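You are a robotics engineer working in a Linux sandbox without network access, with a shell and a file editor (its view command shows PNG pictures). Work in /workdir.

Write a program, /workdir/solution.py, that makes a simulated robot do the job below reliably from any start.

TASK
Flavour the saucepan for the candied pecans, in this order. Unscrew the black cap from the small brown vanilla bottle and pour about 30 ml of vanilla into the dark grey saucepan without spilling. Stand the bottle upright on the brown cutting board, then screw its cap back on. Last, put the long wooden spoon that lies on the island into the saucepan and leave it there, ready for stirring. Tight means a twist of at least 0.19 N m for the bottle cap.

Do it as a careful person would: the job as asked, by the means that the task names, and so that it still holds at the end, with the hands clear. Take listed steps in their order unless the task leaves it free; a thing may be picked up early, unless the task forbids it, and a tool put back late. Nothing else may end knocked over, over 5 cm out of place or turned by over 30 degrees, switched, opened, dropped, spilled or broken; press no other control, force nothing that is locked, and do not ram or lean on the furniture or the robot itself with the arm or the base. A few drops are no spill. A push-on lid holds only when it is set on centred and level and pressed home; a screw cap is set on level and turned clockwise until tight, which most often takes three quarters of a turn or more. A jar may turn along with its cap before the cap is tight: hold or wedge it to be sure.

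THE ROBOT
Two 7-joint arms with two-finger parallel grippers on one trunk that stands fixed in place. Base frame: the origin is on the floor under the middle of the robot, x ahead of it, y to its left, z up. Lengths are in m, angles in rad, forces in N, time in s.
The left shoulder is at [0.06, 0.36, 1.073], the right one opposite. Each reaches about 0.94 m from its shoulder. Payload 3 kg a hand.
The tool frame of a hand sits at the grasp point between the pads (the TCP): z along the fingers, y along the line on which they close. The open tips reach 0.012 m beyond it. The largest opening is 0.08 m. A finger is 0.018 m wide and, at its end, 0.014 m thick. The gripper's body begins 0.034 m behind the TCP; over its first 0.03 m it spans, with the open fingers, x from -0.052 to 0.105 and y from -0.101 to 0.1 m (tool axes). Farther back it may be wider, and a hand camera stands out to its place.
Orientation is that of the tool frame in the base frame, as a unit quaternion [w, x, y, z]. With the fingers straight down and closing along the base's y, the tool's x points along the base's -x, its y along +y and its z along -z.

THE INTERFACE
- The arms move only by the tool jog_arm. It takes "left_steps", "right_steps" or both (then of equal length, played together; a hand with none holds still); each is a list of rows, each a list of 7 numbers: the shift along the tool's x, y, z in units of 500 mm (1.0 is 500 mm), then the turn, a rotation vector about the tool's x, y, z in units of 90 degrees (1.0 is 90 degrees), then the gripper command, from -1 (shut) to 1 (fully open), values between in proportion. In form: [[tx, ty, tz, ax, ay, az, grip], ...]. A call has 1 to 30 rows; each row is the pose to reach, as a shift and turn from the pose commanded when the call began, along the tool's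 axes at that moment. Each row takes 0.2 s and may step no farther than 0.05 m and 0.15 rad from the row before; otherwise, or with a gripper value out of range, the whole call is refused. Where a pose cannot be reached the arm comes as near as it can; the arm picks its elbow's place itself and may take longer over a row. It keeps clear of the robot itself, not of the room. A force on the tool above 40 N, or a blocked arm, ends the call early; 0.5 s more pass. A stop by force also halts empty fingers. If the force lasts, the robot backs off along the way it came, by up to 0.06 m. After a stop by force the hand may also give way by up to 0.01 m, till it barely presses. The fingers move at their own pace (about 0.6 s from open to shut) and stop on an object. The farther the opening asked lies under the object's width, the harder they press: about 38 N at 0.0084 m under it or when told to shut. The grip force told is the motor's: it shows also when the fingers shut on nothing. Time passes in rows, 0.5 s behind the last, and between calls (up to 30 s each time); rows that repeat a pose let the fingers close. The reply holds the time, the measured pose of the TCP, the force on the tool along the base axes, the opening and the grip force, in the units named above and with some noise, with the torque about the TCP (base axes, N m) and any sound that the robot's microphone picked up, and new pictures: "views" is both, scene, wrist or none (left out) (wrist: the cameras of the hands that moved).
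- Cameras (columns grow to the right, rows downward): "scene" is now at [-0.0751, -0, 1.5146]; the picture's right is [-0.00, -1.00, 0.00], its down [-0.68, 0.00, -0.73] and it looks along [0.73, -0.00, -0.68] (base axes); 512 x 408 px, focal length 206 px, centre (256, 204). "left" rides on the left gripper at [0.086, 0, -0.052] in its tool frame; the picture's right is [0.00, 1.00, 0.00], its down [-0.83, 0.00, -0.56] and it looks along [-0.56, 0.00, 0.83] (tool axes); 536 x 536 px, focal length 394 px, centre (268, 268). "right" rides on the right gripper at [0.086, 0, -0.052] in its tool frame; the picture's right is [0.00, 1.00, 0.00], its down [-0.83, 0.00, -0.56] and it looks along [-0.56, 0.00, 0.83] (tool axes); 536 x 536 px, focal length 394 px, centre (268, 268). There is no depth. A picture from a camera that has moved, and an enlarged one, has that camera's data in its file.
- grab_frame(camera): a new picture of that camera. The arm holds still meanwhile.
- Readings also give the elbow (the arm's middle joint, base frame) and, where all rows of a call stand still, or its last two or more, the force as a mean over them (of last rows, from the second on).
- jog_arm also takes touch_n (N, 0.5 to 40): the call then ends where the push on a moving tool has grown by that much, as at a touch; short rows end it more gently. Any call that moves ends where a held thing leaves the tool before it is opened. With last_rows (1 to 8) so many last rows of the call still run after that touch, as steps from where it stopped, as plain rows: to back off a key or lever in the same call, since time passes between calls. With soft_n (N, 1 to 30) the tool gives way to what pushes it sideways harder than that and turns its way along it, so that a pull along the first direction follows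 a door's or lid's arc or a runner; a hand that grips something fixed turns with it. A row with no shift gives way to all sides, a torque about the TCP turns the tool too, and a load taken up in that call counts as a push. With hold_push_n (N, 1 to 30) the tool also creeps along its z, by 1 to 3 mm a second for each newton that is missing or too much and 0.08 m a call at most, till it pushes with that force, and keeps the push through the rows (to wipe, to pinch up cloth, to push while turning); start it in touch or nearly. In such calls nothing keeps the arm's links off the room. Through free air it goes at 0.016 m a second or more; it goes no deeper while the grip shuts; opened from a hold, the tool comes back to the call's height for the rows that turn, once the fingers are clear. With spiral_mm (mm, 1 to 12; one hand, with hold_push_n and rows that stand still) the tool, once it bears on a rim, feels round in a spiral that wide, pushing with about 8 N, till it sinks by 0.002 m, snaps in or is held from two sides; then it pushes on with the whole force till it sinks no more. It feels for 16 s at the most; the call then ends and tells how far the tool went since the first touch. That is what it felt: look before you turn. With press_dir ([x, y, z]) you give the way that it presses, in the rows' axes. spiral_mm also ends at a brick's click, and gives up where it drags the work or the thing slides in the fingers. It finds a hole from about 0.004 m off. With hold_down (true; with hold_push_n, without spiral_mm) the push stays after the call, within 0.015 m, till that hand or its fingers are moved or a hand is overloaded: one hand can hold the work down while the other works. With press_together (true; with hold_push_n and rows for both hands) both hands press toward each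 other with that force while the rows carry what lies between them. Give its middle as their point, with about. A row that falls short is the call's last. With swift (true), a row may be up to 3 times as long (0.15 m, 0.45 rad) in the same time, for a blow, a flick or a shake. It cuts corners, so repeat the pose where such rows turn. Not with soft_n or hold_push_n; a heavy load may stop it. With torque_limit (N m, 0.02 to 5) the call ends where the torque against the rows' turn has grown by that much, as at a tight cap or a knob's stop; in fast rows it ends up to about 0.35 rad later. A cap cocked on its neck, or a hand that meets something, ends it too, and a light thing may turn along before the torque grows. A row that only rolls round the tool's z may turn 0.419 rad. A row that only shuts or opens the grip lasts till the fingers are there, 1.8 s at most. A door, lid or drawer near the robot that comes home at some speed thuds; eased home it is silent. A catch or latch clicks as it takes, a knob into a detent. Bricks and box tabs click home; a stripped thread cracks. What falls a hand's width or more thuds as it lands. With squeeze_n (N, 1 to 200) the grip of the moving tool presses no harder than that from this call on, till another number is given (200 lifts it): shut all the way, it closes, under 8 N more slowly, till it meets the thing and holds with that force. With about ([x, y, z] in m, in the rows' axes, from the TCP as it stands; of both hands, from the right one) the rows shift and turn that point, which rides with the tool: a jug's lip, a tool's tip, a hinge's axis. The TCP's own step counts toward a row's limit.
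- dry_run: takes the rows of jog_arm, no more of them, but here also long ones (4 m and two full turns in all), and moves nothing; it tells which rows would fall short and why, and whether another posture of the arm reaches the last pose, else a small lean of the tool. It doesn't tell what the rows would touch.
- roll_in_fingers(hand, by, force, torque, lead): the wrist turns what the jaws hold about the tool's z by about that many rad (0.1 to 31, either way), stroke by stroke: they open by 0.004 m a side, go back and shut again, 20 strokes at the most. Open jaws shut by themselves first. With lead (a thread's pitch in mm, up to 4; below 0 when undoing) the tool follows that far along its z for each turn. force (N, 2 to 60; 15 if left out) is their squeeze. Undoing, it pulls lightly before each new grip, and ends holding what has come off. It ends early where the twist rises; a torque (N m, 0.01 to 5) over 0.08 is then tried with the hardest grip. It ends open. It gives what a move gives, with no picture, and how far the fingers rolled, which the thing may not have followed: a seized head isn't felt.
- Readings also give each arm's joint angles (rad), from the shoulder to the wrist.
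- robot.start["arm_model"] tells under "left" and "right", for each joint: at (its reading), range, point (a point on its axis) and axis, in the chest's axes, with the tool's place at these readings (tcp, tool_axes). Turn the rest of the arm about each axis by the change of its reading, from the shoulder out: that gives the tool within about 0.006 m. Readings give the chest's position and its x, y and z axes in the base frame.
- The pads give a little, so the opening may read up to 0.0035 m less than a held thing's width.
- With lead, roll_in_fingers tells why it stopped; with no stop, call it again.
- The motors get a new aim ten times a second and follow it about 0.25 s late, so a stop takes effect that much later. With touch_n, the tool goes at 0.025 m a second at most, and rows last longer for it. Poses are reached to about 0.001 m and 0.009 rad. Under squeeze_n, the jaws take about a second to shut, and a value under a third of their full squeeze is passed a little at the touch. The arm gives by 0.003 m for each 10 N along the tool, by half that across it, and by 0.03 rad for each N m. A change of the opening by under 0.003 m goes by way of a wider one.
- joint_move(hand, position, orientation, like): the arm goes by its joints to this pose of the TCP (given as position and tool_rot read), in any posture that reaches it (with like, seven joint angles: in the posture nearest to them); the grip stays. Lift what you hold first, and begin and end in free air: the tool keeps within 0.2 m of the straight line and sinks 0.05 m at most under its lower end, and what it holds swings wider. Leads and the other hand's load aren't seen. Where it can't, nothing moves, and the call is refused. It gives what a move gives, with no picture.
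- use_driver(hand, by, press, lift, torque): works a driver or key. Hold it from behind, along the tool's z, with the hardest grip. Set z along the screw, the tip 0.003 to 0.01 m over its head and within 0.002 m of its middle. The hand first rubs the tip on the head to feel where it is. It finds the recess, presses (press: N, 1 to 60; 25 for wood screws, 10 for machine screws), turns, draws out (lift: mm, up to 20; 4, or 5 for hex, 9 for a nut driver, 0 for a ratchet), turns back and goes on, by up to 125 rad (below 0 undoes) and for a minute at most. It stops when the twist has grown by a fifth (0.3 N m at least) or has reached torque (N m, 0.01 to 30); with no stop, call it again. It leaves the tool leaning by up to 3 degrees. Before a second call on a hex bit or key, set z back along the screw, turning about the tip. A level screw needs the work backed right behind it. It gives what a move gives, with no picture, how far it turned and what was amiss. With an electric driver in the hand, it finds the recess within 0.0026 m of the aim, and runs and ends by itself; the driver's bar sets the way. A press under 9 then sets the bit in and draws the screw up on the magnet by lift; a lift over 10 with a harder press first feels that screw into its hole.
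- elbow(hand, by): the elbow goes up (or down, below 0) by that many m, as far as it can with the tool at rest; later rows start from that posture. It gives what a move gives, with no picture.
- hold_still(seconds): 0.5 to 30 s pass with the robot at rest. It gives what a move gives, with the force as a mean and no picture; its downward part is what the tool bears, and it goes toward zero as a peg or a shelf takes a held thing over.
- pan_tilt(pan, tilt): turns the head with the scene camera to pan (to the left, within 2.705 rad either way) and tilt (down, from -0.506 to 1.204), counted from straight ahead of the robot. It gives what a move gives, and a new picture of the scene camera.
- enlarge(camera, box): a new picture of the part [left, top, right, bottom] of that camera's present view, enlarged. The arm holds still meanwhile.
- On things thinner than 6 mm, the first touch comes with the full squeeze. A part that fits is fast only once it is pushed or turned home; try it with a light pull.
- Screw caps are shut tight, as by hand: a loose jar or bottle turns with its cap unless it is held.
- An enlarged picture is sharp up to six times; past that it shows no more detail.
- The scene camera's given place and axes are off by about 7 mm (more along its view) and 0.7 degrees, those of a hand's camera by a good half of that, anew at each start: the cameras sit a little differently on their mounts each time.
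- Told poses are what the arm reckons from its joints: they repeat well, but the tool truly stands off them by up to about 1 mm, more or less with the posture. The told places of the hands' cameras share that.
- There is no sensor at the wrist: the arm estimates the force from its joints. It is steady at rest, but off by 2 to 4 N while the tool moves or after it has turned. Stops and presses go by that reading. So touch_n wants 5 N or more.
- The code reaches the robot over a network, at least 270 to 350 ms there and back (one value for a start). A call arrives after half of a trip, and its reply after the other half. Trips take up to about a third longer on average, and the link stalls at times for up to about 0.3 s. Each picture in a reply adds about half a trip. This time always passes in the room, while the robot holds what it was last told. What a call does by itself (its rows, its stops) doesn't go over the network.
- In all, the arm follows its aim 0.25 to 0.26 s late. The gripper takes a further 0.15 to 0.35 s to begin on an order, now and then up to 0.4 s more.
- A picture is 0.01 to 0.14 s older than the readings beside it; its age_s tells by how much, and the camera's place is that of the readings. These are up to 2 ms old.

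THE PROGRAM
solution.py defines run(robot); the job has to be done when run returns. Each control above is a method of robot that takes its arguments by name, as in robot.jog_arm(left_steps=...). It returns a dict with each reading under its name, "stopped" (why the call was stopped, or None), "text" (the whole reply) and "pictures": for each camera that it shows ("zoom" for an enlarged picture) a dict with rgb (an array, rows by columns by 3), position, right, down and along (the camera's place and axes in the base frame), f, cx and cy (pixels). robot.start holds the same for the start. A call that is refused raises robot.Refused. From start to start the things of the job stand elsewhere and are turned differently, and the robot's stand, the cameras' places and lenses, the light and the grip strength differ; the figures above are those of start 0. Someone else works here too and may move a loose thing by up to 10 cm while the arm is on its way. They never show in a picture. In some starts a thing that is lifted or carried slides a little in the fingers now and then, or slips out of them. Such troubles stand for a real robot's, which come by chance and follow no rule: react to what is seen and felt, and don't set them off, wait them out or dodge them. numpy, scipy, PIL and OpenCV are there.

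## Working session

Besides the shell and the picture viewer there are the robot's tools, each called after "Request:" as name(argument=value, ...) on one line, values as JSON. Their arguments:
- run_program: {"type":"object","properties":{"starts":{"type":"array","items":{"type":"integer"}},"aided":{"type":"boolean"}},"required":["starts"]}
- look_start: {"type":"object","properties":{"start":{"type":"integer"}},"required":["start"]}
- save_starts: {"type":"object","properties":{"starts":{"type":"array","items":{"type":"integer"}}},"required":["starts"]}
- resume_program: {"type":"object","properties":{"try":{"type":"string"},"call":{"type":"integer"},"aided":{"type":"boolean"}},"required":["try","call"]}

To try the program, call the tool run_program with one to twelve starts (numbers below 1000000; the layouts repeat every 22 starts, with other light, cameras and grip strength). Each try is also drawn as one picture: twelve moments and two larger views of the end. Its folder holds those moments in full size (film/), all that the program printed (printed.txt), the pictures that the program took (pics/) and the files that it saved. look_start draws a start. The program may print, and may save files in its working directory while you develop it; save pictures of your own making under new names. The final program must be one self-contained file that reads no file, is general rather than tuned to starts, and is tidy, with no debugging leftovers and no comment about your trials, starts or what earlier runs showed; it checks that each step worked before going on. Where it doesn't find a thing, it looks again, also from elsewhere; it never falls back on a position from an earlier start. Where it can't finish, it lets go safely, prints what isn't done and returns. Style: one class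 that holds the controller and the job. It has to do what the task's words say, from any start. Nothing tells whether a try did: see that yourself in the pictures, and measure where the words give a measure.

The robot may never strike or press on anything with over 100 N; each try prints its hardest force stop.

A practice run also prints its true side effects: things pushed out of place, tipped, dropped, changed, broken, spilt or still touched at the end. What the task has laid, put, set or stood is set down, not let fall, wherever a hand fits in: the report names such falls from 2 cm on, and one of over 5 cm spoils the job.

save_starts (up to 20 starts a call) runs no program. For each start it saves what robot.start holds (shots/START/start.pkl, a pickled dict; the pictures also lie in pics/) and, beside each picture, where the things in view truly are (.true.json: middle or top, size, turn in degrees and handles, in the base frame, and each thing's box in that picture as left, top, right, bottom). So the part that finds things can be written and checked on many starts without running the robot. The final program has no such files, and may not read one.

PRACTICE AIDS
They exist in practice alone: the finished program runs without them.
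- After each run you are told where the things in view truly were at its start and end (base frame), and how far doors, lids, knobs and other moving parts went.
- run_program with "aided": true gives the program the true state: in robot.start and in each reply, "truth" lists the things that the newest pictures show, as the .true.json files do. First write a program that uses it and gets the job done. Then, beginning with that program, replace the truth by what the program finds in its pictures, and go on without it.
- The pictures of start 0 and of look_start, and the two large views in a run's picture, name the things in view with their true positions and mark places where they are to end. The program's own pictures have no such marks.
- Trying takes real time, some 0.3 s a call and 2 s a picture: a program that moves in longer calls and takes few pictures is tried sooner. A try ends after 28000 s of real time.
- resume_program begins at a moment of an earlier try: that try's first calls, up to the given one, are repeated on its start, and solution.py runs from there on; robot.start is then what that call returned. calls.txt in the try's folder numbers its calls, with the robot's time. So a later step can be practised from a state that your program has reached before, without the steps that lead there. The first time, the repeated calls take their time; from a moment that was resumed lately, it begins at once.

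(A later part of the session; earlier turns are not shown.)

```bash
cd /workdir; W=330 dev/show | sed 's/ q=\[[^]]*\]//'; ls runs/013*
```

```text
/workdir/runs/014_start2
000_left.png 000_right.png 000_scene.png 002_left.png 007_right.png 010_right.png 012_right.png 018_right.png 020_left.png 024_left.png 031_left.png 037_left.png 044_left.png 049_left.png 051_left.png 054_right.png 058_right.png 059_scene.png 061_right.png 062_left.png 068_left.png 072_left.png 078_left.png 079_right.png 084_left.png 088_left.png 092_left.png 095_left.png 097_left.png 102_left.png 105_left.png 107_left.png 113_left.png 116_left.png 118_left.png 122_left.png 126_left.png 
   # STEP survey 
   # mount {'left': array([ 0.0018, -0.0016,  0.0056, -0.0023]), 'right': array([ 0.0017, -0.0013,  0.001 , -0.004 ])} 
   # board [0.7659 0.1545 0.921 ] 0.0033 0.7761 
   # bottle [ 0.6349 -0.2185  0.915 ] [0.2187 0.2385 0.2385 0.2741 0.2814 0.8146] ERR [-2.1 -1.5  0. ]
[1] t=2.9 w=2(+1.7) jog_arm {'left_steps': 7} p=[0.6184, 0.154, 1.3211] gap=0.0799 F=[0.2, -0.7, -0.2] Tz=-0.03
[2] t=2.9 w=3(+1.0) grab_frame {'camera': 'left'}
      true: bottle [0.637, -0.217, 0.982] y120 t0 | saucepan [0.748, 0.139, 0.988] y-80 t0 | spoon [0.55, 0.18, 0.921] y90 t0 | cap [0.637, -0.217, 1.044] y120 t0
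   # board [0.7668 0.1581 0.921 ] -0.0079 0.8316 
   # pan [0.7293 0.2286 0.921 ] [0.2287 0.2708 0.2746 0.6724] 0.516 ERR [-3.4  2.5]
   # handle -72.0 [0.6054 0.4459 0.3529] 
   # spoon [0.5476 0.1805 0.921 ] 89.8776 0.9127 ERR [-2.4  0.5  0. ]
   # STEP fetch 
[3] t=8.3 w=7(+2.9) joint_move {'hand': 'left'} p=[0.5454, 0.1291, 1.1494] gap=0.0799 F=[2.6, -2.7, 2.3] Tz=0.31
[4] t=10.7 w=9(+1.7) jog_arm {'left_steps': 7} p=[0.5456, 0.1793, 0.9941] gap=0.0799 F=[3.1, -2.7, 5.6] Tz=0.32
[5] t=12.9 w=10(+1.6) jog_arm {'right_steps': 7} p=[0.6526, -0.2187, 1.1521] gap=0.0599 F=[0.6, 0.5, -0.2] Tz=0.06
[6] t=12.9 w=11(+1.1) grab_frame {'camera': 'right'}
      true: bottle [0.637, -0.217, 0.982] y120 t0 | saucepan [0.748, 0.139, 0.988] y-80 t0 | spoon [0.55, 0.18, 0.921] y90 t0 | cap [0.637, -0.217, 1.044] y120 t0
   # bottle [ 0.6389 -0.2185  0.915 ] [0.1803 0.2097 0.2613 0.2949 0.3867 0.6362] ERR [ 1.9 -1.5  0. ]
   # cap [ 0.6389 -0.2178  1.052 ] 0.8712 ERR [ 1.9 -0.8 -0.5]
[7] t=15.2 w=13(+1.3) jog_arm {'right_steps': 4} p=[0.6387, -0.2179, 1.082] gap=0.0599 F=[0.2, 0.1, 0.3] Tz=0.02
[8] t=15.2 w=14(+1.2) grab_frame {'camera': 'right'}
      true: bottle [0.637, -0.217, 0.982] y120 t0 | saucepan [0.748, 0.139, 0.988] y-80 t0 | spoon [0.55, 0.18, 0.921] y90 t0 | cap [0.637, -0.217, 1.044] y120 t0
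   # bottle [ 0.6379 -0.2178  0.915 ] [0.1708 0.2191 0.3018 0.4636 0.4648 0.6516] ERR [ 0.9 -0.8  0. ]
   # cap [ 0.6382 -0.2182  1.052 ] 0.8198 ERR [ 1.2 -1.2 -0.5]
[9] t=18.0 w=16(+2.0) jog_arm {'right_steps': 6} p=[0.6384, -0.218, 1.0465] gap=0.0599 F=[0.1, -1.0, 1.7] Tz=0.01
[10] t=18.0 w=17(+1.0) grab_frame {'camera': 'right'}
      true: bottle [0.637, -0.217, 0.982] y120 t0 | saucepan [0.748, 0.139, 0.988] y-80 t0 | spoon [0.55, 0.18, 0.921] y90 t0 | cap [0.637, -0.217, 1.044] y120 t0
[11] t=20.8 w=19(+2.3) jog_arm {'right_steps': 1} p=[0.6384, -0.218, 1.0466] gap=0.0296 F=[0.1, 0.9, 2.5] Tz=-0.04
[12] t=22.5 w=22(+2.5) jog_arm {'right_steps': 4} p=[0.6377, -0.2182, 1.067] gap=0.0296 F=[0.2, 1.0, -2.5] Tz=-0.23
[13] t=25.9 w=27(+4.9) jog_arm {'right_steps': 13} p=[0.665, 0.0287, 1.0669] gap=0.0296 F=[-0.7, 0.6, -3.0] Tz=-0.05
[14] t=25.9 w=28(+1.4) grab_frame {'camera': 'right'}
      true: bottle [0.664, 0.029, 1.002] y119 t0 | saucepan [0.748, 0.139, 0.988] y-80 t0 | spoon [0.55, 0.18, 0.921] y90 t0 | cap [0.663, 0.029, 1.064] y119 t0
[15] t=28.6 w=31(+2.8) jog_arm {'left_steps': 6} p=[0.5955, 0.0287, 0.9934] gap=0.0799 F=[0.4, -3.8, 5.1] Tz=0.34
[16] t=28.6 w=32(+1.2) grab_frame {'camera': 'left'}
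      true: bottle [0.665, 0.029, 1.003] y119 t0 | saucepan [0.748, 0.139, 0.988] y-80 t0 | spoon [0.55, 0.18, 0.921] y90 t0 | cap [0.664, 0.029, 1.065] y119 t0
   # hanging [0.668  0.0297 0.9341] 0.665 [ 0.0022  0.0007 -0.0019] ERR [ 3.   0.7 -1.9]
[17] t=31.9 w=36(+3.6) jog_arm {'left_steps': 8} p=[0.6655, 0.0293, 0.9933] gap=0.0799 F=[1.7, -2.5, 3.6] Tz=0.28
[18] t=34.3 w=39(+3.4) jog_arm {'left_steps': 1} p=[0.6655, 0.0292, 0.9934] gap=0.0592 F=[1.8, -1.0, 2.7] Tz=0.2
[19] t=34.3 w=41(+1.4) grab_frame {'camera': 'left'}
      true: bottle [0.665, 0.029, 1.003] y119 t0 | saucepan [0.748, 0.139, 0.988] y-80 t0 | spoon [0.55, 0.18, 0.921] y90 t0 | cap [0.664, 0.029, 1.065] y119 t0
   # STEP unscrew 
[20] t=36.5 w=44(+3.0) jog_arm {'right_steps': 1} p=[0.6662, 0.0287, 1.0675] gap=0.0418 F=[0.0, 1.2, -0.6] Tz=-0.04
[21] t=38.4 w=46(+2.8) jog_arm {'right_steps': 5} p=[0.6656, 0.029, 1.0667] gap=0.0418 F=[-3.3, -0.3, -0.3] Tz=0.06
[22] t=40.4 w=50(+3.8) jog_arm {'right_steps': 1} p=[0.6658, 0.0287, 1.067] gap=0.0296 F=[-3.9, -1.3, -1.2] Tz=0.13
[23] t=44.5 w=59(+8.6) jog_arm {'right_steps': 16} p=[0.6651, 0.0288, 1.0681] gap=0.0296 F=[1.9, -0.5, 1.7] Tz=-0.22
[24] t=44.5 w=61(+1.8) grab_frame {'camera': 'left'}
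      true: bottle [0.665, 0.029, 1.002] y120 t1 | saucepan [0.748, 0.139, 0.988] y-80 t0 | spoon [0.55, 0.18, 0.921] y90 t0 | cap [0.664, 0.029, 1.066] y-131 t1
[25] t=46.5 w=63(+2.4) jog_arm {'right_steps': 1} p=[0.6662, 0.0287, 1.068] gap=0.0414 F=[1.4, 1.1, 0.8] Tz=-0.17
[26] t=49.0 w=66(+3.2) jog_arm {'right_steps': 8} p=[0.6659, 0.0283, 1.0678] gap=0.0414 F=[-3.2, -1.7, -0.5] Tz=0.3
[27] t=51.0 w=69(+3.1) jog_arm {'right_steps': 1} p=[0.666, 0.0288, 1.068] gap=0.0292 F=[-2.8, -2.0, -1.5] Tz=0.13
[28] t=55.0 w=78(+8.7) jog_arm {'right_steps': 16} p=[0.6652, 0.0284, 1.0693] gap=0.0292 F=[2.9, 0.0, 2.7] Tz=-0.17
[29] t=55.0 w=80(+1.7) grab_frame {'camera': 'left'}
      true: bottle [0.665, 0.029, 1.002] y120 t0 | saucepan [0.748, 0.139, 0.988] y-80 t0 | spoon [0.55, 0.18, 0.921] y90 t0 | cap [0.665, 0.029, 1.067] y-22 t0
[30] t=57.5 w=83(+2.8) jog_arm {'right_steps': 1} p=[0.6654, 0.0285, 1.0691] gap=0.0425 F=[1.0, -0.4, 1.5] Tz=-0.25
[31] t=60.0 w=86(+3.1) jog_arm {'right_steps': 8} p=[0.6656, 0.0287, 1.0686] gap=0.0425 F=[-0.8, -1.8, 0.5] Tz=0.22
[32] t=62.1 w=88(+2.8) jog_arm {'right_steps': 1} p=[0.6658, 0.0286, 1.0686] gap=0.03 F=[-3.0, -1.7, -0.1] Tz=0.14
[33] t=66.2 w=95(+7.1) jog_arm {'right_steps': 16} p=[0.6659, 0.0288, 1.0701] gap=0.03 F=[1.3, 0.7, -0.3] Tz=-0.16
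[34] t=66.2 w=97(+1.3) grab_frame {'camera': 'left'}
      true: bottle [0.665, 0.029, 1.002] y120 t0 | saucepan [0.748, 0.139, 0.988] y-80 t0 | spoon [0.55, 0.18, 0.921] y90 t0 | cap [0.665, 0.03, 1.068] y86 t1
[35] t=68.7 w=100(+2.9) jog_arm {'right_steps': 5, 'touch_n': 8} p=[0.6659, 0.0288, 1.0738] gap=0.03 F=[0.4, 0.6, -1.0] Tz=-0.07
[36] t=70.6 w=102(+2.6) jog_arm {'right_steps': 5} p=[0.6658, 0.0286, 1.0858] gap=0.03 F=[1.3, -0.2, -1.2] Tz=-0.08
[37] t=72.7 w=106(+3.2) jog_arm {'right_steps': 6} p=[0.6658, 0.0286, 1.0858] gap=0.03 F=[-2.2, -1.6, -0.5] Tz=0.2
[38] t=72.7 w=107(+1.4) grab_frame {'camera': 'left'}
      true: bottle [0.665, 0.029, 1.002] y120 t0 | saucepan [0.748, 0.139, 0.988] y-80 t0 | spoon [0.55, 0.18, 0.921] y90 t0 | cap [0.665, 0.029, 1.084] y32 t0
[39] t=75.0 w=109(+2.5) jog_arm {'right_steps': 4} p=[0.6658, 0.0286, 1.1101] gap=0.03 F=[-0.8, -1.2, -3.3] Tz=0.02
[40] t=75.0 w=110(+1.0) grab_frame {'camera': 'left'}
      true: bottle [0.665, 0.029, 1.002] y120 t0 | saucepan [0.748, 0.139, 0.988] y-80 t0 | spoon [0.55, 0.18, 0.921] y90 t0 | cap [0.665, 0.029, 1.108] y32 t0
   # neck [0.666  0.0304 1.0675] 0.9719 [ 0.0002  0.0015 -0.0025] ERR [ 1.   1.4 -1.5]
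   # STEP pour 
[41] t=78.4 w=116(+4.9) jog_arm {'right_steps': 8} p=[0.6488, -0.1115, 1.2698] gap=0.03 F=[-2.1, -1.5, -2.6] Tz=0.16
[42] t=78.4 w=117(+1.4) grab_frame {'camera': 'right'}
      true: bottle [0.665, 0.029, 1.002] y120 t0 | saucepan [0.748, 0.139, 0.988] y-80 t0 | spoon [0.55, 0.18, 0.921] y90 t0 | cap [0.649, -0.109, 1.268] y2 t20
   # pan [0.7103 0.0301 0.921 ] [0.1783 0.2571 0.3912 0.3926] 0.2194 ERR [ -22.4 -196. ]
[43] t=81.4 w=121(+4.1) jog_arm {'left_steps': 8} p=[0.6657, 0.0289, 1.1059] gap=0.0588 F=[1.0, -1.7, -0.4] Tz=0.14
[44] t=85.1 w=127(+5.7) jog_arm {'left_steps': 14} p=[0.6861, 0.3074, 1.1262] gap=0.0588 F=[-0.3, -5.6, -3.0] Tz=0.44
[45] t=85.1 w=128(+1.3) grab_frame {'camera': 'right'}
      true: bottle [0.686, 0.307, 1.134] y152 t0 | saucepan [0.748, 0.139, 0.988] y-80 t0 | spoon [0.55, 0.18, 0.921] y90 t0 | cap [0.649, -0.109, 1.268] y2 t20
   # pan [0.7103 0.0301 0.921 ] [0.1884 0.2171 0.266  0.381 ] 0.2117 ERR [ -22.4 -196. ]
[46] t=85.1 w=130(+1.5) grab_frame {'camera': 'scene'}
      true: bottle [0.686, 0.307, 1.134] y152 t0 | saucepan [0.748, 0.139, 0.988] y-80 t0 | spoon [0.55, 0.18, 0.921] y90 t0 | cap [0.649, -0.109, 1.268] y2 t20
[47] t=90.0 w=135(+5.5) jog_arm {'left_steps': 14} p=[0.6864, 0.3078, 1.1265] gap=0.0588 F=[1.7, -4.1, -5.1] Tz=0.45
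[48] t=90.0 w=136(+1.3) grab_frame {'camera': 'right'}
      true: bottle [0.689, 0.302, 1.131] y166 t51 | saucepan [0.748, 0.139, 0.988] y-80 t0 | spoon [0.55, 0.18, 0.921] y90 t0 | cap [0.649, -0.11, 1.268] y2 t20
   # pan [0.7013 0.0266 0.921 ] [0.1849 0.2174 0.2617 0.3921] 0.2087 ERR [ -31.4 -199.5]
[49] t=90.0 w=138(+1.8) grab_frame {'camera': 'left'}
      true: bottle [0.689, 0.302, 1.131] y166 t51 | saucepan [0.748, 0.139, 0.988] y-80 t0 | spoon [0.55, 0.18, 0.921] y90 t0 | cap [0.649, -0.11, 1.268] y2 t20
[50] t=94.8 w=144(+6.0) jog_arm {'left_steps': 14} p=[0.6867, 0.3079, 1.1255] gap=0.0588 F=[1.5, -2.6, -2.1] Tz=0.4
   # STEP stand 
[51] t=98.5 w=150(+6.3) jog_arm {'left_steps': 14} p=[0.6655, 0.0279, 1.1063] gap=0.0588 F=[2.7, -2.1, 0.8] Tz=0.17
[52] t=100.9 w=154(+3.8) jog_arm {'left_steps': 8} p=[0.6657, 0.0292, 0.9989] gap=0.0588 F=[2.2, -2.3, 1.8] Tz=0.39
[53] t=100.9 w=156(+1.5) grab_frame {'camera': 'left'}
      true: bottle [0.666, 0.029, 1.007] y124 t0 | saucepan [0.748, 0.139, 0.988] y-80 t0 | spoon [0.55, 0.18, 0.921] y90 t0 | cap [0.649, -0.11, 1.268] y2 t20
   # neck [0.6667 0.0302 1.0717] 0.9833 [ 0.001   0.0013 -0.0032] ERR [ 0.7  1.2 -2.2]
[54] t=106.0 w=163(+6.8) jog_arm {'left_steps': 16, 'touch_n': 6} p=[0.6658, 0.029, 0.9801] gap=0.0588 F=[-1.4, -1.4, -1.7] Tz=0.05 stopped in row 16 (left hand): the force on the tool changed by as much as was asked; the commanded pose now lies on the row's line, as far alon
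   # short left [0.0001 0.0001 0.0031] stopped in row 16 (left hand): the force on the tool changed by as much as was asked; the commanded pose now lies on the row's line, as far along as the tool got 
[55] t=107.5 w=165(+2.1) jog_arm {'left_steps': 1} p=[0.6658, 0.029, 0.9801] gap=0.0799 F=[-1.4, -1.2, -1.2] Tz=0.06
[56] t=107.5 w=166(+1.4) grab_frame {'camera': 'left'}
      true: bottle [0.666, 0.029, 0.988] y124 t0 | saucepan [0.748, 0.139, 0.988] y-80 t0 | spoon [0.55, 0.18, 0.921] y90 t0 | cap [0.649, -0.11, 1.268] y2 t20
   # neck [0.6665 0.0302 1.0535] 0.9698 [ 0.0008  0.0013 -0.0015] ERR [ 0.5  1.2 -1.5]
[57] t=109.2 w=168(+1.6) jog_arm {'left_steps': 1} p=[0.6658, 0.0291, 0.979] gap=0.0799 F=[-1.1, -2.0, -0.7] Tz=0.1
[58] t=111.2 w=171(+2.8) jog_arm {'left_steps': 1} p=[0.6658, 0.0291, 0.979] gap=0.0588 F=[0.2, -2.3, -1.2] Tz=0.09
   # STEP shut 
[59] t=115.2 w=178(+7.8) jog_arm {'right_steps': 15} p=[0.6646, 0.0288, 1.1142] gap=0.03 F=[0.4, 0.4, -0.3] Tz=-0.01
[60] t=117.0 w=182(+3.4) jog_arm {'right_steps': 5} p=[0.6655, 0.0277, 1.0704] gap=0.03 F=[1.9, -1.0, 0.3] Tz=0.0
[61] t=117.0 w=183(+1.4) grab_frame {'camera': 'left'}
      true: bottle [0.666, 0.029, 0.988] y124 t0 | saucepan [0.748, 0.139, 0.988] y-80 t0 | spoon [0.55, 0.18, 0.921] y90 t0 | cap [0.665, 0.029, 1.069] y86 t0
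[62] t=117.0 w=185(+1.6) grab_frame {'camera': 'right'}
      true: bottle [0.666, 0.029, 0.988] y124 t0 | saucepan [0.748, 0.139, 0.988] y-80 t0 | spoon [0.55, 0.18, 0.921] y90 t0 | cap [0.665, 0.029, 1.069] y86 t0
[63] t=121.9 w=191(+5.9) jog_arm {'right_steps': 14, 'touch_n': 6} p=[0.6656, 0.0283, 1.0551] gap=0.03 F=[-0.7, 0.2, 3.6] Tz=-0.09
[64] t=129.7 w=206(+15.3) roll_in_fingers {'hand': 'right', 'by': 1.9, 'force': 38, 'torque': 0.35, 'lead': 3} p=[0.6648, 0.0293, 1.0517] gap=0.0459 F=[-4.8, -2.5, -2.8] Tz=0.28 fingers rolled: 1.902 strokes: 2
[65] t=129.7 w=208(+1.5) grab_frame {'camera': 'left'}
      true: bottle [0.665, 0.029, 0.988] y124 t0 | saucepan [0.748, 0.139, 0.988] y-80 t0 | spoon [0.55, 0.18, 0.921] y90 t0 | cap [0.665, 0.029, 1.052] y-22 t0
[66] t=134.3 w=215(+7.9) jog_arm {'right_steps': 16} p=[0.6665, 0.0291, 1.0513] gap=0.0459 F=[0.4, -1.1, -2.2] Tz=-0.01
[67] t=142.1 w=239(+23.3) roll_in_fingers {'hand': 'right', 'by': 1.9, 'force': 38, 'torque': 0.35, 'lead': 3} p=[0.6662, 0.0291, 1.0507] gap=0.0448 F=[-2.5, 0.5, -4.8] Tz=0.29 fingers rolled: 1.902 strokes: 2
[68] t=142.1 w=240(+1.7) grab_frame {'camera': 'left'}
      true: bottle [0.663, 0.027, 0.99] y125 t4 | saucepan [0.748, 0.139, 0.988] y-80 t0 | spoon [0.55, 0.18, 0.921] y90 t0 | cap [0.659, 0.026, 1.052] y-131 t4
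[69] t=146.7 w=251(+10.5) jog_arm {'right_steps': 16} p=[0.6653, 0.0278, 1.0514] gap=0.0455 F=[0.1, -1.7, -1.5] Tz=-0.08
[70] t=162.3 w=287(+36.3) roll_in_fingers {'hand': 'right', 'by': 1.9, 'force': 38, 'torque': 0.35, 'lead': 3} p=[0.6652, 0.0279, 1.0503] gap=0.0459 F=[-1.7, -2.0, -1.4] Tz=0.18 fingers rolled: 0.733 strokes: 2 stopped: the twist at the wrist rose to the torque asked for
[71] t=162.3 w=289(+1.3) grab_frame {'camera': 'left'}
      true: bottle [0.665, 0.029, 0.988] y125 t0 | saucepan [0.748, 0.139, 0.988] y-80 t0 | spoon [0.55, 0.18, 0.921] y90 t0 | cap [0.665, 0.029, 1.05] y178 t0
[72] t=164.8 w=291(+2.8) jog_arm {'right_steps': 5} p=[0.6655, 0.028, 1.1494] gap=0.0448 F=[-1.9, -0.1, -0.7] Tz=0.03
[73] t=166.2 w=293(+2.1) jog_arm {'left_steps': 1} p=[0.6652, 0.0289, 0.9794] gap=0.0795 F=[0.4, -2.0, -1.0] Tz=0.08
[74] t=166.2 w=295(+1.1) grab_frame {'camera': 'left'}
      true: bottle [0.666, 0.029, 0.988] y125 t0 | saucepan [0.748, 0.139, 0.988] y-80 t0 | spoon [0.55, 0.18, 0.921] y90 t0 | cap [0.666, 0.029, 1.05] y178 t0
[75] t=169.1 w=296(+1.8) jog_arm {'left_steps': 7} p=[0.5953, 0.029, 0.9891] gap=0.0795 F=[0.5, -0.1, -1.8] Tz=-0.12
[76] t=169.1 w=297(+1.0) grab_frame {'camera': 'left'}
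      true: bottle [0.666, 0.029, 0.988] y125 t0 | saucepan [0.748, 0.139, 0.988] y-80 t0 | spoon [0.55, 0.18, 0.921] y90 t0 | cap [0.666, 0.029, 1.05] y178 t0
[77] t=173.3 w=300(+3.2) jog_arm {'right_steps': 14} p=[0.4509, -0.3506, 1.3007] gap=0.0448 F=[-2.9, -1.8, -2.5] Tz=0.16
[78] t=175.7 w=303(+2.1) jog_arm {'left_steps': 8} p=[0.5666, 0.0285, 1.2005] gap=0.0795 F=[0.5, 0.5, -2.6] Tz=-0.27
   # STEP lay_spoon 
[79] t=179.7 w=305(+2.8) joint_move {'hand': 'left'} p=[0.5165, 0.1585, 1.2795] gap=0.0795 F=[-1.1, -0.2, -4.9] Tz=-0.19
[80] t=179.7 w=306(+1.0) grab_frame {'camera': 'left'}
      true: bottle [0.666, 0.029, 0.988] y125 t0 | saucepan [0.748, 0.139, 0.988] y-80 t0 | spoon [0.55, 0.18, 0.921] y90 t0 | cap [0.666, 0.029, 1.05] y178 t0
   # spoon [0.5473 0.1799 0.921 ] 90.1399 0.8928 ERR [-2.7 -0.1  0. ]
[81] t=184.7 w=310(+3.0) jog_arm {'left_steps': 16} p=[0.5473, 0.1799, 1.1214] gap=0.0396 F=[2.0, 1.9, -2.6] Tz=-0.29
[82] t=184.7 w=311(+1.1) grab_frame {'camera': 'left'}
      true: bottle [0.666, 0.029, 0.988] y125 t0 | saucepan [0.748, 0.139, 0.988] y-80 t0 | spoon [0.55, 0.18, 0.921] y90 t0 | cap [0.666, 0.029, 1.05] y178 t0
   # spoon [0.5509 0.1784 0.921 ] 90.1119 0.78 ERR [ 0.9 -1.6  0. ]
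[83] t=187.4 w=313(+1.5) jog_arm {'left_steps': 6} p=[0.5508, 0.1785, 0.9811] gap=0.0396 F=[1.0, 2.8, -3.6] Tz=-0.36
[84] t=187.4 w=314(+1.0) grab_frame {'camera': 'left'}
      true: bottle [0.666, 0.029, 0.988] y125 t0 | saucepan [0.748, 0.139, 0.988] y-80 t0 | spoon [0.539, 0.266, 0.921] y91 t1 | cap [0.666, 0.029, 1.05] y178 t0
   # spoon [0.5406 0.1743 0.921 ] -88.9507 0.4711 ERR [  1.6 -91.7   0. ]
[85] t=190.0 w=315(+1.4) jog_arm {'left_steps': 5} p=[0.551, 0.178, 0.9349] gap=0.0396 F=[-2.2, 2.1, -3.7] Tz=-0.31
[86] t=192.6 w=317(+1.6) jog_arm {'left_steps': 9, 'touch_n': 6} p=[0.5509, 0.1778, 0.9271] gap=0.0396 F=[2.3, 0.1, 1.6] Tz=0.02 stopped in row 9 (left hand): the force on the tool changed by as much as was asked; the commanded pose now lies on the row's line, as far along as 
   # short left [-0.     -0.0006  0.0031] stopped in row 9 (left hand): the force on the tool changed by as much as was asked; the commanded pose now lies on the row's line, as far along as the tool got 
   # touch [0.5509 0.1778 0.9271] 
[87] t=193.6 w=317(+0.7) jog_arm {'left_steps': 1} p=[0.5511, 0.178, 0.9282] gap=0.0396 F=[2.6, 0.5, 1.1] Tz=-0.01
[88] t=195.2 w=319(+1.3) jog_arm {'left_steps': 1} p=[0.5511, 0.178, 0.9284] gap=0.0107 F=[2.0, 0.7, 1.8] Tz=-0.05
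[89] t=195.2 w=320(+1.5) grab_frame {'camera': 'left'}
      true: bottle [0.666, 0.029, 0.988] y125 t0 | saucepan [0.75, 0.139, 0.988] y-80 t0 | spoon [0.551, 0.266, 0.921] y90 t0 | cap [0.666, 0.029, 1.05] y178 t0
[90] t=197.9 w=323(+2.8) jog_arm {'left_steps': 5} p=[0.5512, 0.1788, 0.9614] gap=0.0107 F=[0.9, -1.1, -2.3] Tz=-0.03
[91] t=199.9 w=326(+2.7) jog_arm {'left_steps': 6} p=[0.5503, 0.1788, 1.0999] gap=0.0107 F=[3.2, 1.2, 0.5] Tz=-0.12
[92] t=199.9 w=327(+1.2) grab_frame {'camera': 'left'}
      true: bottle [0.666, 0.029, 0.988] y125 t0 | saucepan [0.75, 0.139, 0.988] y-80 t0 | spoon [0.55, 0.267, 1.092] y90 t0 | cap [0.666, 0.029, 1.05] y178 t0
[93] t=203.4 w=331(+3.9) jog_arm {'left_steps': 10} p=[0.7649, 0.1863, 1.1134] gap=0.0107 F=[0.7, -1.7, 1.4] Tz=-0.16
[94] t=203.4 w=332(+1.2) grab_frame {'camera': 'left'}
      true: bottle [0.666, 0.029, 0.988] y125 t0 | saucepan [0.75, 0.139, 0.988] y-80 t0 | spoon [0.717, 0.244, 1.066] y130 t28 | cap [0.666, 0.029, 1.05] y178 t0
   # pan [ 0.9293 -0.0734  0.921 ] [0.2422 0.259  0.2637 0.2902] 0.0304 ERR [ 194.6 -299.5]
[95] t=206.5 w=337(+5.1) jog_arm {'left_steps': 8} p=[0.7653, 0.1868, 1.0217] gap=0.0107 F=[0.6, -0.5, 6.6] Tz=-0.02
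[96] t=208.4 w=341(+4.0) jog_arm {'left_steps': 16, 'touch_n': 5} p=[0.7655, 0.187, 1.0217] gap=0.0107 F=[1.4, 0.3, 0.6] Tz=0.03 stopped in row 5 (left hand): the force on the tool changed by as much as was asked; the commanded pose now lies on the row's line, as far along as 
   # short left [0.0002 0.001  0.0244] stopped in row 5 (left hand): the force on the tool changed by as much as was asked; the commanded pose now lies on the row's line, as far along as the tool got 
   # rest [0.0002 0.001  0.0184] 
[97] t=208.4 w=342(+1.1) grab_frame {'camera': 'left'}
      true: bottle [0.666, 0.029, 0.988] y125 t0 | saucepan [0.75, 0.139, 0.988] y-80 t0 | spoon [0.711, 0.251, 1.012] y130 t0 | cap [0.666, 0.029, 1.05] y178 t0
[98] t=210.4 w=345(+2.4) jog_arm {'left_steps': 1} p=[0.7654, 0.1868, 1.0217] gap=0.0348 F=[1.6, -0.9, 0.6] Tz=0.05
[99] t=212.4 w=347(+2.1) jog_arm {'left_steps': 5} p=[0.7476, 0.2078, 1.075] gap=0.0348 F=[0.0, -0.1, -1.5] Tz=-0.06
[100] t=215.4 w=349(+2.5) jog_arm {'left_steps': 11} p=[0.6573, 0.2291, 1.2705] gap=0.0348 F=[-1.4, 0.0, -1.2] Tz=-0.05
[101] t=215.4 w=350(+1.1) grab_frame {'camera': 'left'}
      true: bottle [0.666, 0.029, 0.988] y125 t0 | saucepan [0.75, 0.139, 0.988] y-80 t0 | spoon [0.711, 0.251, 1.012] y130 t0 | cap [0.666, 0.029, 1.05] y178 t0ls: cannot access 'runs/013*': No such file or directory
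```

```bash
cd /workdir/dev; cat build; cat harness.py; cat show; cat mos; cat src/10_head.py src/20_motion.py
```

```text
#!/bin/bash
cd /workdir/dev
if [ "$1" = final ]; then cat src/*.py | grep -v 'self\.note(' > ../solution.py; else cat src/*.py harness.py "$@" > ../solution.py; fi
python3 -m py_compile ../solution.py && rm -rf ../__pycache__; date


import time, pickle
np.set_printoptions(precision=4, suppress=True, linewidth=200)
class Dev(VanillaJob):
    n = 0; truth = {}; t0 = time.time(); log = []
    def act(self, control, **a):
        t = time.time()
        r = super().act(control, **a); self.n += 1
        for th in r.get("truth", [])[::-1]: self.truth[th["name"]] = th
        hand = a.get("hand") or ("left" if "left_steps" in a else "right" if "right_steps" in a else None)
        extra = [l for l in r["text"].split("\n") if not l.startswith(("left_", "right_", "chest", "head", "clock", "left joints", "right joints", "taken"))]
        s = f"[{self.n}] t={self.state['clock']} w={time.time()-self.t0:.0f}(+{time.time()-t:.1f}) {control} { {k:(v if 'steps' not in k else len(v)) for k,v in a.items() if k not in ('position','orientation','like')} }"
        if hand and "left_position" in r: s += f" p={r[hand+'_position']} gap={r[hand+'_finger_gap']} F={r[hand+'_wrist_force']} Tz={r[hand+'_ft_torque'][2]} q={r[hand+'_joint angles']}"
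        print(s, *extra)
        if r.get("pictures"):
            self.log.append(dict(n=self.n, cams={c: {k: v for k, v in p.items() if k != "rgb"} for c, p in r["pictures"].items()}, truth=r.get("truth"), aim=dict(self.aim), mount=dict(self.mount), state={k: v for k, v in self.state.items() if k not in ("pictures", "text", "arm_model")}, step=getattr(self, "stepname", "")))
            pickle.dump(self.log, open("log.pkl", "wb"))
            if r.get("truth"): print("      true:", " | ".join(f"{t['name'].split()[-1]} {t['centre']} y{t['yaw']:.0f} t{t['tilt']}" for t in r["truth"] if t["name"] in ("vanilla bottle", "bottle cap", "saucepan", "wooden spoon")))
        return r
    def note(self, name, *a):
        if name == "STEP": self.stepname = a[0]
        err = ""
        T = self.truth
        try:
            if name == "pan":
                t = T["saucepan"]; y = np.radians(t["yaw"]); ref = np.array(t["centre"][:2]) - 0.0885 * np.array([np.cos(y), np.sin(y)])
            elif name in ("bottle", "hanging"): ref = np.array(T["vanilla bottle"]["centre"]) - [0, 0, 0.067]
            elif name == "neck": ref = np.array(T["vanilla bottle"]["centre"]) + [0, 0, 0.067]
            elif name == "cap": ref = np.array(T["bottle cap"]["centre"]) + [0, 0, 0.0085]
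            elif name == "spoon": ref = np.array(T["wooden spoon"]["centre"])
            err = "ERR " + str(((a[0][:len(ref)] - ref) * 1000).round(1))
        except (KeyError, UnboundLocalError): pass
        print("   #", name, *[np.round(x, 4) if isinstance(x, (float, np.floating, list)) else x for x in a], err)
def run(robot):
    job = Dev(robot)
    for th in robot.start.get("truth", [])[::-1]: job.truth[th["name"]] = th
    job.run()
#!/bin/bash
d=${1:-$(ls -d /workdir/runs/* | sort -V | tail -1)}
echo $d; ls $d/pics | grep png | tr '\n' ' '; echo
grep -v -E "^ ?(chest|left_elbow|right_elbow|head pan|clock)" $d/printed.txt | cut -c1-${W:-600}
#!/usr/bin/env python3
# mos RUNNO cols scale name...
import sys; sys.path.insert(0,'/workdir/dev')
from common import *
d=glob.glob(f'/workdir/runs/{int(sys.argv[1]):03d}_*')[0]
fs=[]
for n in sys.argv[4:]: fs+=sorted(glob.glob(f'{d}/pics/{n}*.png')) if not n.startswith('f') else sorted(glob.glob(f'{d}/film/{n[1:]}*.png'))
ims=[]
for f in fs:
    i=cv2.imread(f)[...,::-1].copy(); s=float(sys.argv[3])
    if s!=1: i=cv2.resize(i,None,fx=s,fy=s,interpolation=cv2.INTER_AREA)
    cv2.putText(i,f.split('/')[-1][:-4],(3,14),0,0.5,(255,255,0),1); ims.append(i)
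mosaic(ims,int(sys.argv[2]),'/tmp/a.png')
"""Flavour the saucepan: open the vanilla, pour 30 ml, stand and shut the bottle, add the spoon.

The right hand fetches the bottle by its cap and works the cap from above.  The left hand holds
the bottle from the side, pours while its camera watches the mouth, and at last lays the spoon in.
Lengths are in m and angles in rad; places are in the base frame unless a name says otherwise.
"""
import cv2
import numpy as np
from scipy.ndimage import maximum_filter
from scipy.optimize import minimize
from scipy.spatial.transform import Rotation

X, Y, Z = np.eye(3)

# The robot: the hand camera's place and its right, down and along axes in the tool frame.
CAMERA_PLACE = np.array([0.086, 0.0, -0.052])
CAMERA_AXES = np.array([[0.0, 1.0, 0.0], [-0.8274, 0.0, -0.5616], [-0.5616, 0.0, 0.8274]])
FULL_GAP = 0.08

# The things.  A profile lists (radius, height) of a round thing.
COUNTER = 0.915
BOARD_TOP = COUNTER + 0.006
BOARD_HALF = np.array([0.1675, 0.2235])
PAN_RADIUS, PAN_HEIGHT, PAN_FLOOR = 0.091, 0.085, 0.007
PAN_PROFILE = [(0.084, 0.0), (0.088, 0.008), (PAN_RADIUS, PAN_HEIGHT)]
BOTTLE_RADIUS, NECK_TOP, CAP_TOP = 0.030, 0.134, 0.137
BODY_PROFILE = [(0.028, 0.0), (0.030, 0.003), (0.030, 0.089), (0.0285, 0.0965), (0.0255, 0.102), (0.019, 0.110)]
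NECK_PROFILE = [(0.0118, -0.013), (0.0118, -0.0015), (0.0103, 0.0)]
CAP_RADIUS, CAP_HEIGHT, THREAD_PITCH = 0.015, 0.017, 0.003
CAP_PROFILE = [(CAP_RADIUS, -CAP_HEIGHT), (CAP_RADIUS, -0.001), (CAP_RADIUS - 0.001, 0.0)]
SPOON_HALF, SPOON_RADIUS = 0.145, 0.006
SPOON_BOWL = (0.104, 0.041, 0.0245)  # its middle along the spoon, half length, half width

# The way of working.
HOLD_HEIGHT = 0.058  # of the left hand's grip above the bottle's foot
STROKE = 0.95  # the cap hand turns this far to either side and still clears the other hand's camera
POUR_HEADING = 0.5
SIDE_POSTURE = [0.6, 0.3, 0.1, 2.2, -2.2, 1.1, -0.6]


class VanillaJob:
    """The controller and the job.  A step that cannot be done raises RuntimeError."""

    def __init__(self, robot):
        self.robot = robot
        self.state = robot.start
        self.aim = {hand: self.pose(hand) for hand in ("left", "right")}
        self.opening = {hand: FULL_GAP for hand in ("left", "right")}
        self.mount = {}

    # ------------------------------------------------------------------ geometry

    @staticmethod
    def unit(vectors):
        return vectors / np.maximum(np.linalg.norm(vectors, axis=-1, keepdims=True), 1e-12)

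    @staticmethod
    def turn(vector):
        return Rotation.from_rotvec(vector).as_matrix()

    @staticmethod
    def at_height(place, height):
        return np.array([place[0], place[1], height])

    def downward(self, heading=0.0):
        """Tool axes with the fingers down and the camera looking along the heading."""
        return self.turn(Z * heading) @ np.column_stack([-X, Y, -Z])

    def level(self, heading=0.0):
        """Tool axes with the fingers level along the heading and the camera on top."""
        return self.turn(Z * heading) @ np.column_stack([Z, -Y, X])

    # ------------------------------------------------------------------ moving

    def act(self, control, **arguments):
        reply = getattr(self.robot, control)(**arguments)
        if "left_position" in reply:
            self.state = reply
        return reply

    def pose(self, hand):
        quaternion = np.roll(self.state[hand + "_tool_rot"], -1)
        return np.array(self.state[hand + "_position"]), Rotation.from_quat(quaternion).as_matrix()

    def gap(self, hand):
        return self.state[hand + "_finger_gap"]

    def rows(self, hand, poses):
        place, tool = self.aim[hand]
        grip = 2 * self.opening[hand] / FULL_GAP - 1
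        return [np.concatenate([tool.T @ (p - place) / 0.5,
                                Rotation.from_matrix(tool.T @ t).as_rotvec() / (np.pi / 2), [grip]]).tolist()
                for p, t in poses]

    def line(self, start, end, speed=0.2, spin=0.6):
        """One pose per row from start to end, easing in and out."""
        shift, twist = end[0] - start[0], Rotation.from_matrix(end[1] @ start[1].T).as_rotvec()
        full_rows = max(np.linalg.norm(shift) / speed, np.linalg.norm(twist) / spin) / 0.2
        paces = [1.0] if full_rows < 0.3 else [0.35, 0.65] + [1.0] * int(np.ceil(full_rows - 2)) + [0.65, 0.35]
        return [(start[0] + share * shift, self.turn(share * twist) @ start[1])
                for share in np.cumsum(paces) / sum(paces)]

    def follow(self, hand, poses, **options):
        """Play the poses as rows; tells whether the hand got to the last."""
        for first in range(0, len(poses), 30):
            part = poses[first:first + 30]
            reply = self.act("jog_arm", **{hand + "_steps": self.rows(hand, part)}, **options)
            place, tool = self.pose(hand)
            if (reply["stopped"] or np.linalg.norm(place - part[-1][0]) > 0.006
                    or Rotation.from_matrix(tool.T @ part[-1][1]).magnitude() > 0.05):
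                self.note("short", hand, place - part[-1][0], reply["stopped"])
                self.aim[hand] = (place, tool)
                return False
            self.aim[hand] = part[-1]
        return True

    def move(self, hand, place=None, tool=None, speed=0.2, spin=0.6, **options):
        start = self.aim[hand]
        end = (start[0] if place is None else place, start[1] if tool is None else tool)
        return self.follow(hand, self.line(start, end, speed, spin), **options)

    def reach(self, hand, place=None, tool=None, **options):
        """A move through free air that has to arrive."""
        if not (self.move(hand, place, tool, **options) or self.move(hand, place, tool, **options)):
            raise RuntimeError(f"the {hand} hand cannot get where it is needed")

    def rise(self, hand, height, **options):
        if self.aim[hand][0][2] < height:
            self.move(hand, self.at_height(self.aim[hand][0], height), **options)

    def grip(self, hand, opening, **options):
        self.opening[hand] = opening
        self.follow(hand, [self.aim[hand]], **options)

    def holds(self, hand, width):
        return self.opening[hand] == 0 and width - 0.005 < self.gap(hand) < width + 0.005

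    def repose(self, hand, place, tool, posture):
        """Change the arm's posture by its joints."""
        reply = self.act("joint_move", hand=hand, position=place.tolist(), like=list(posture),
                         orientation=np.roll(Rotation.from_matrix(tool).as_quat(), 1).tolist())
        self.aim[hand] = self.pose(hand) if reply["stopped"] else (place, tool)

    def look(self, camera):
        picture = self.act("grab_frame", camera=camera)["pictures"][camera]
        return self.view(picture, camera, FULL_GAP if camera == "scene" else self.gap(camera))

    def look_at(self, hand, target, above, heading=0.0):
        """A picture with the fingers down, that far above the target, which shows near its middle."""
        tool = self.downward(heading)
        place = target + above * Z + (0.45 * (above - CAMERA_PLACE[2]) - CAMERA_PLACE[0]) * tool[:, 0]
        self.move(hand, place, tool)
        return self.look(hand)
```

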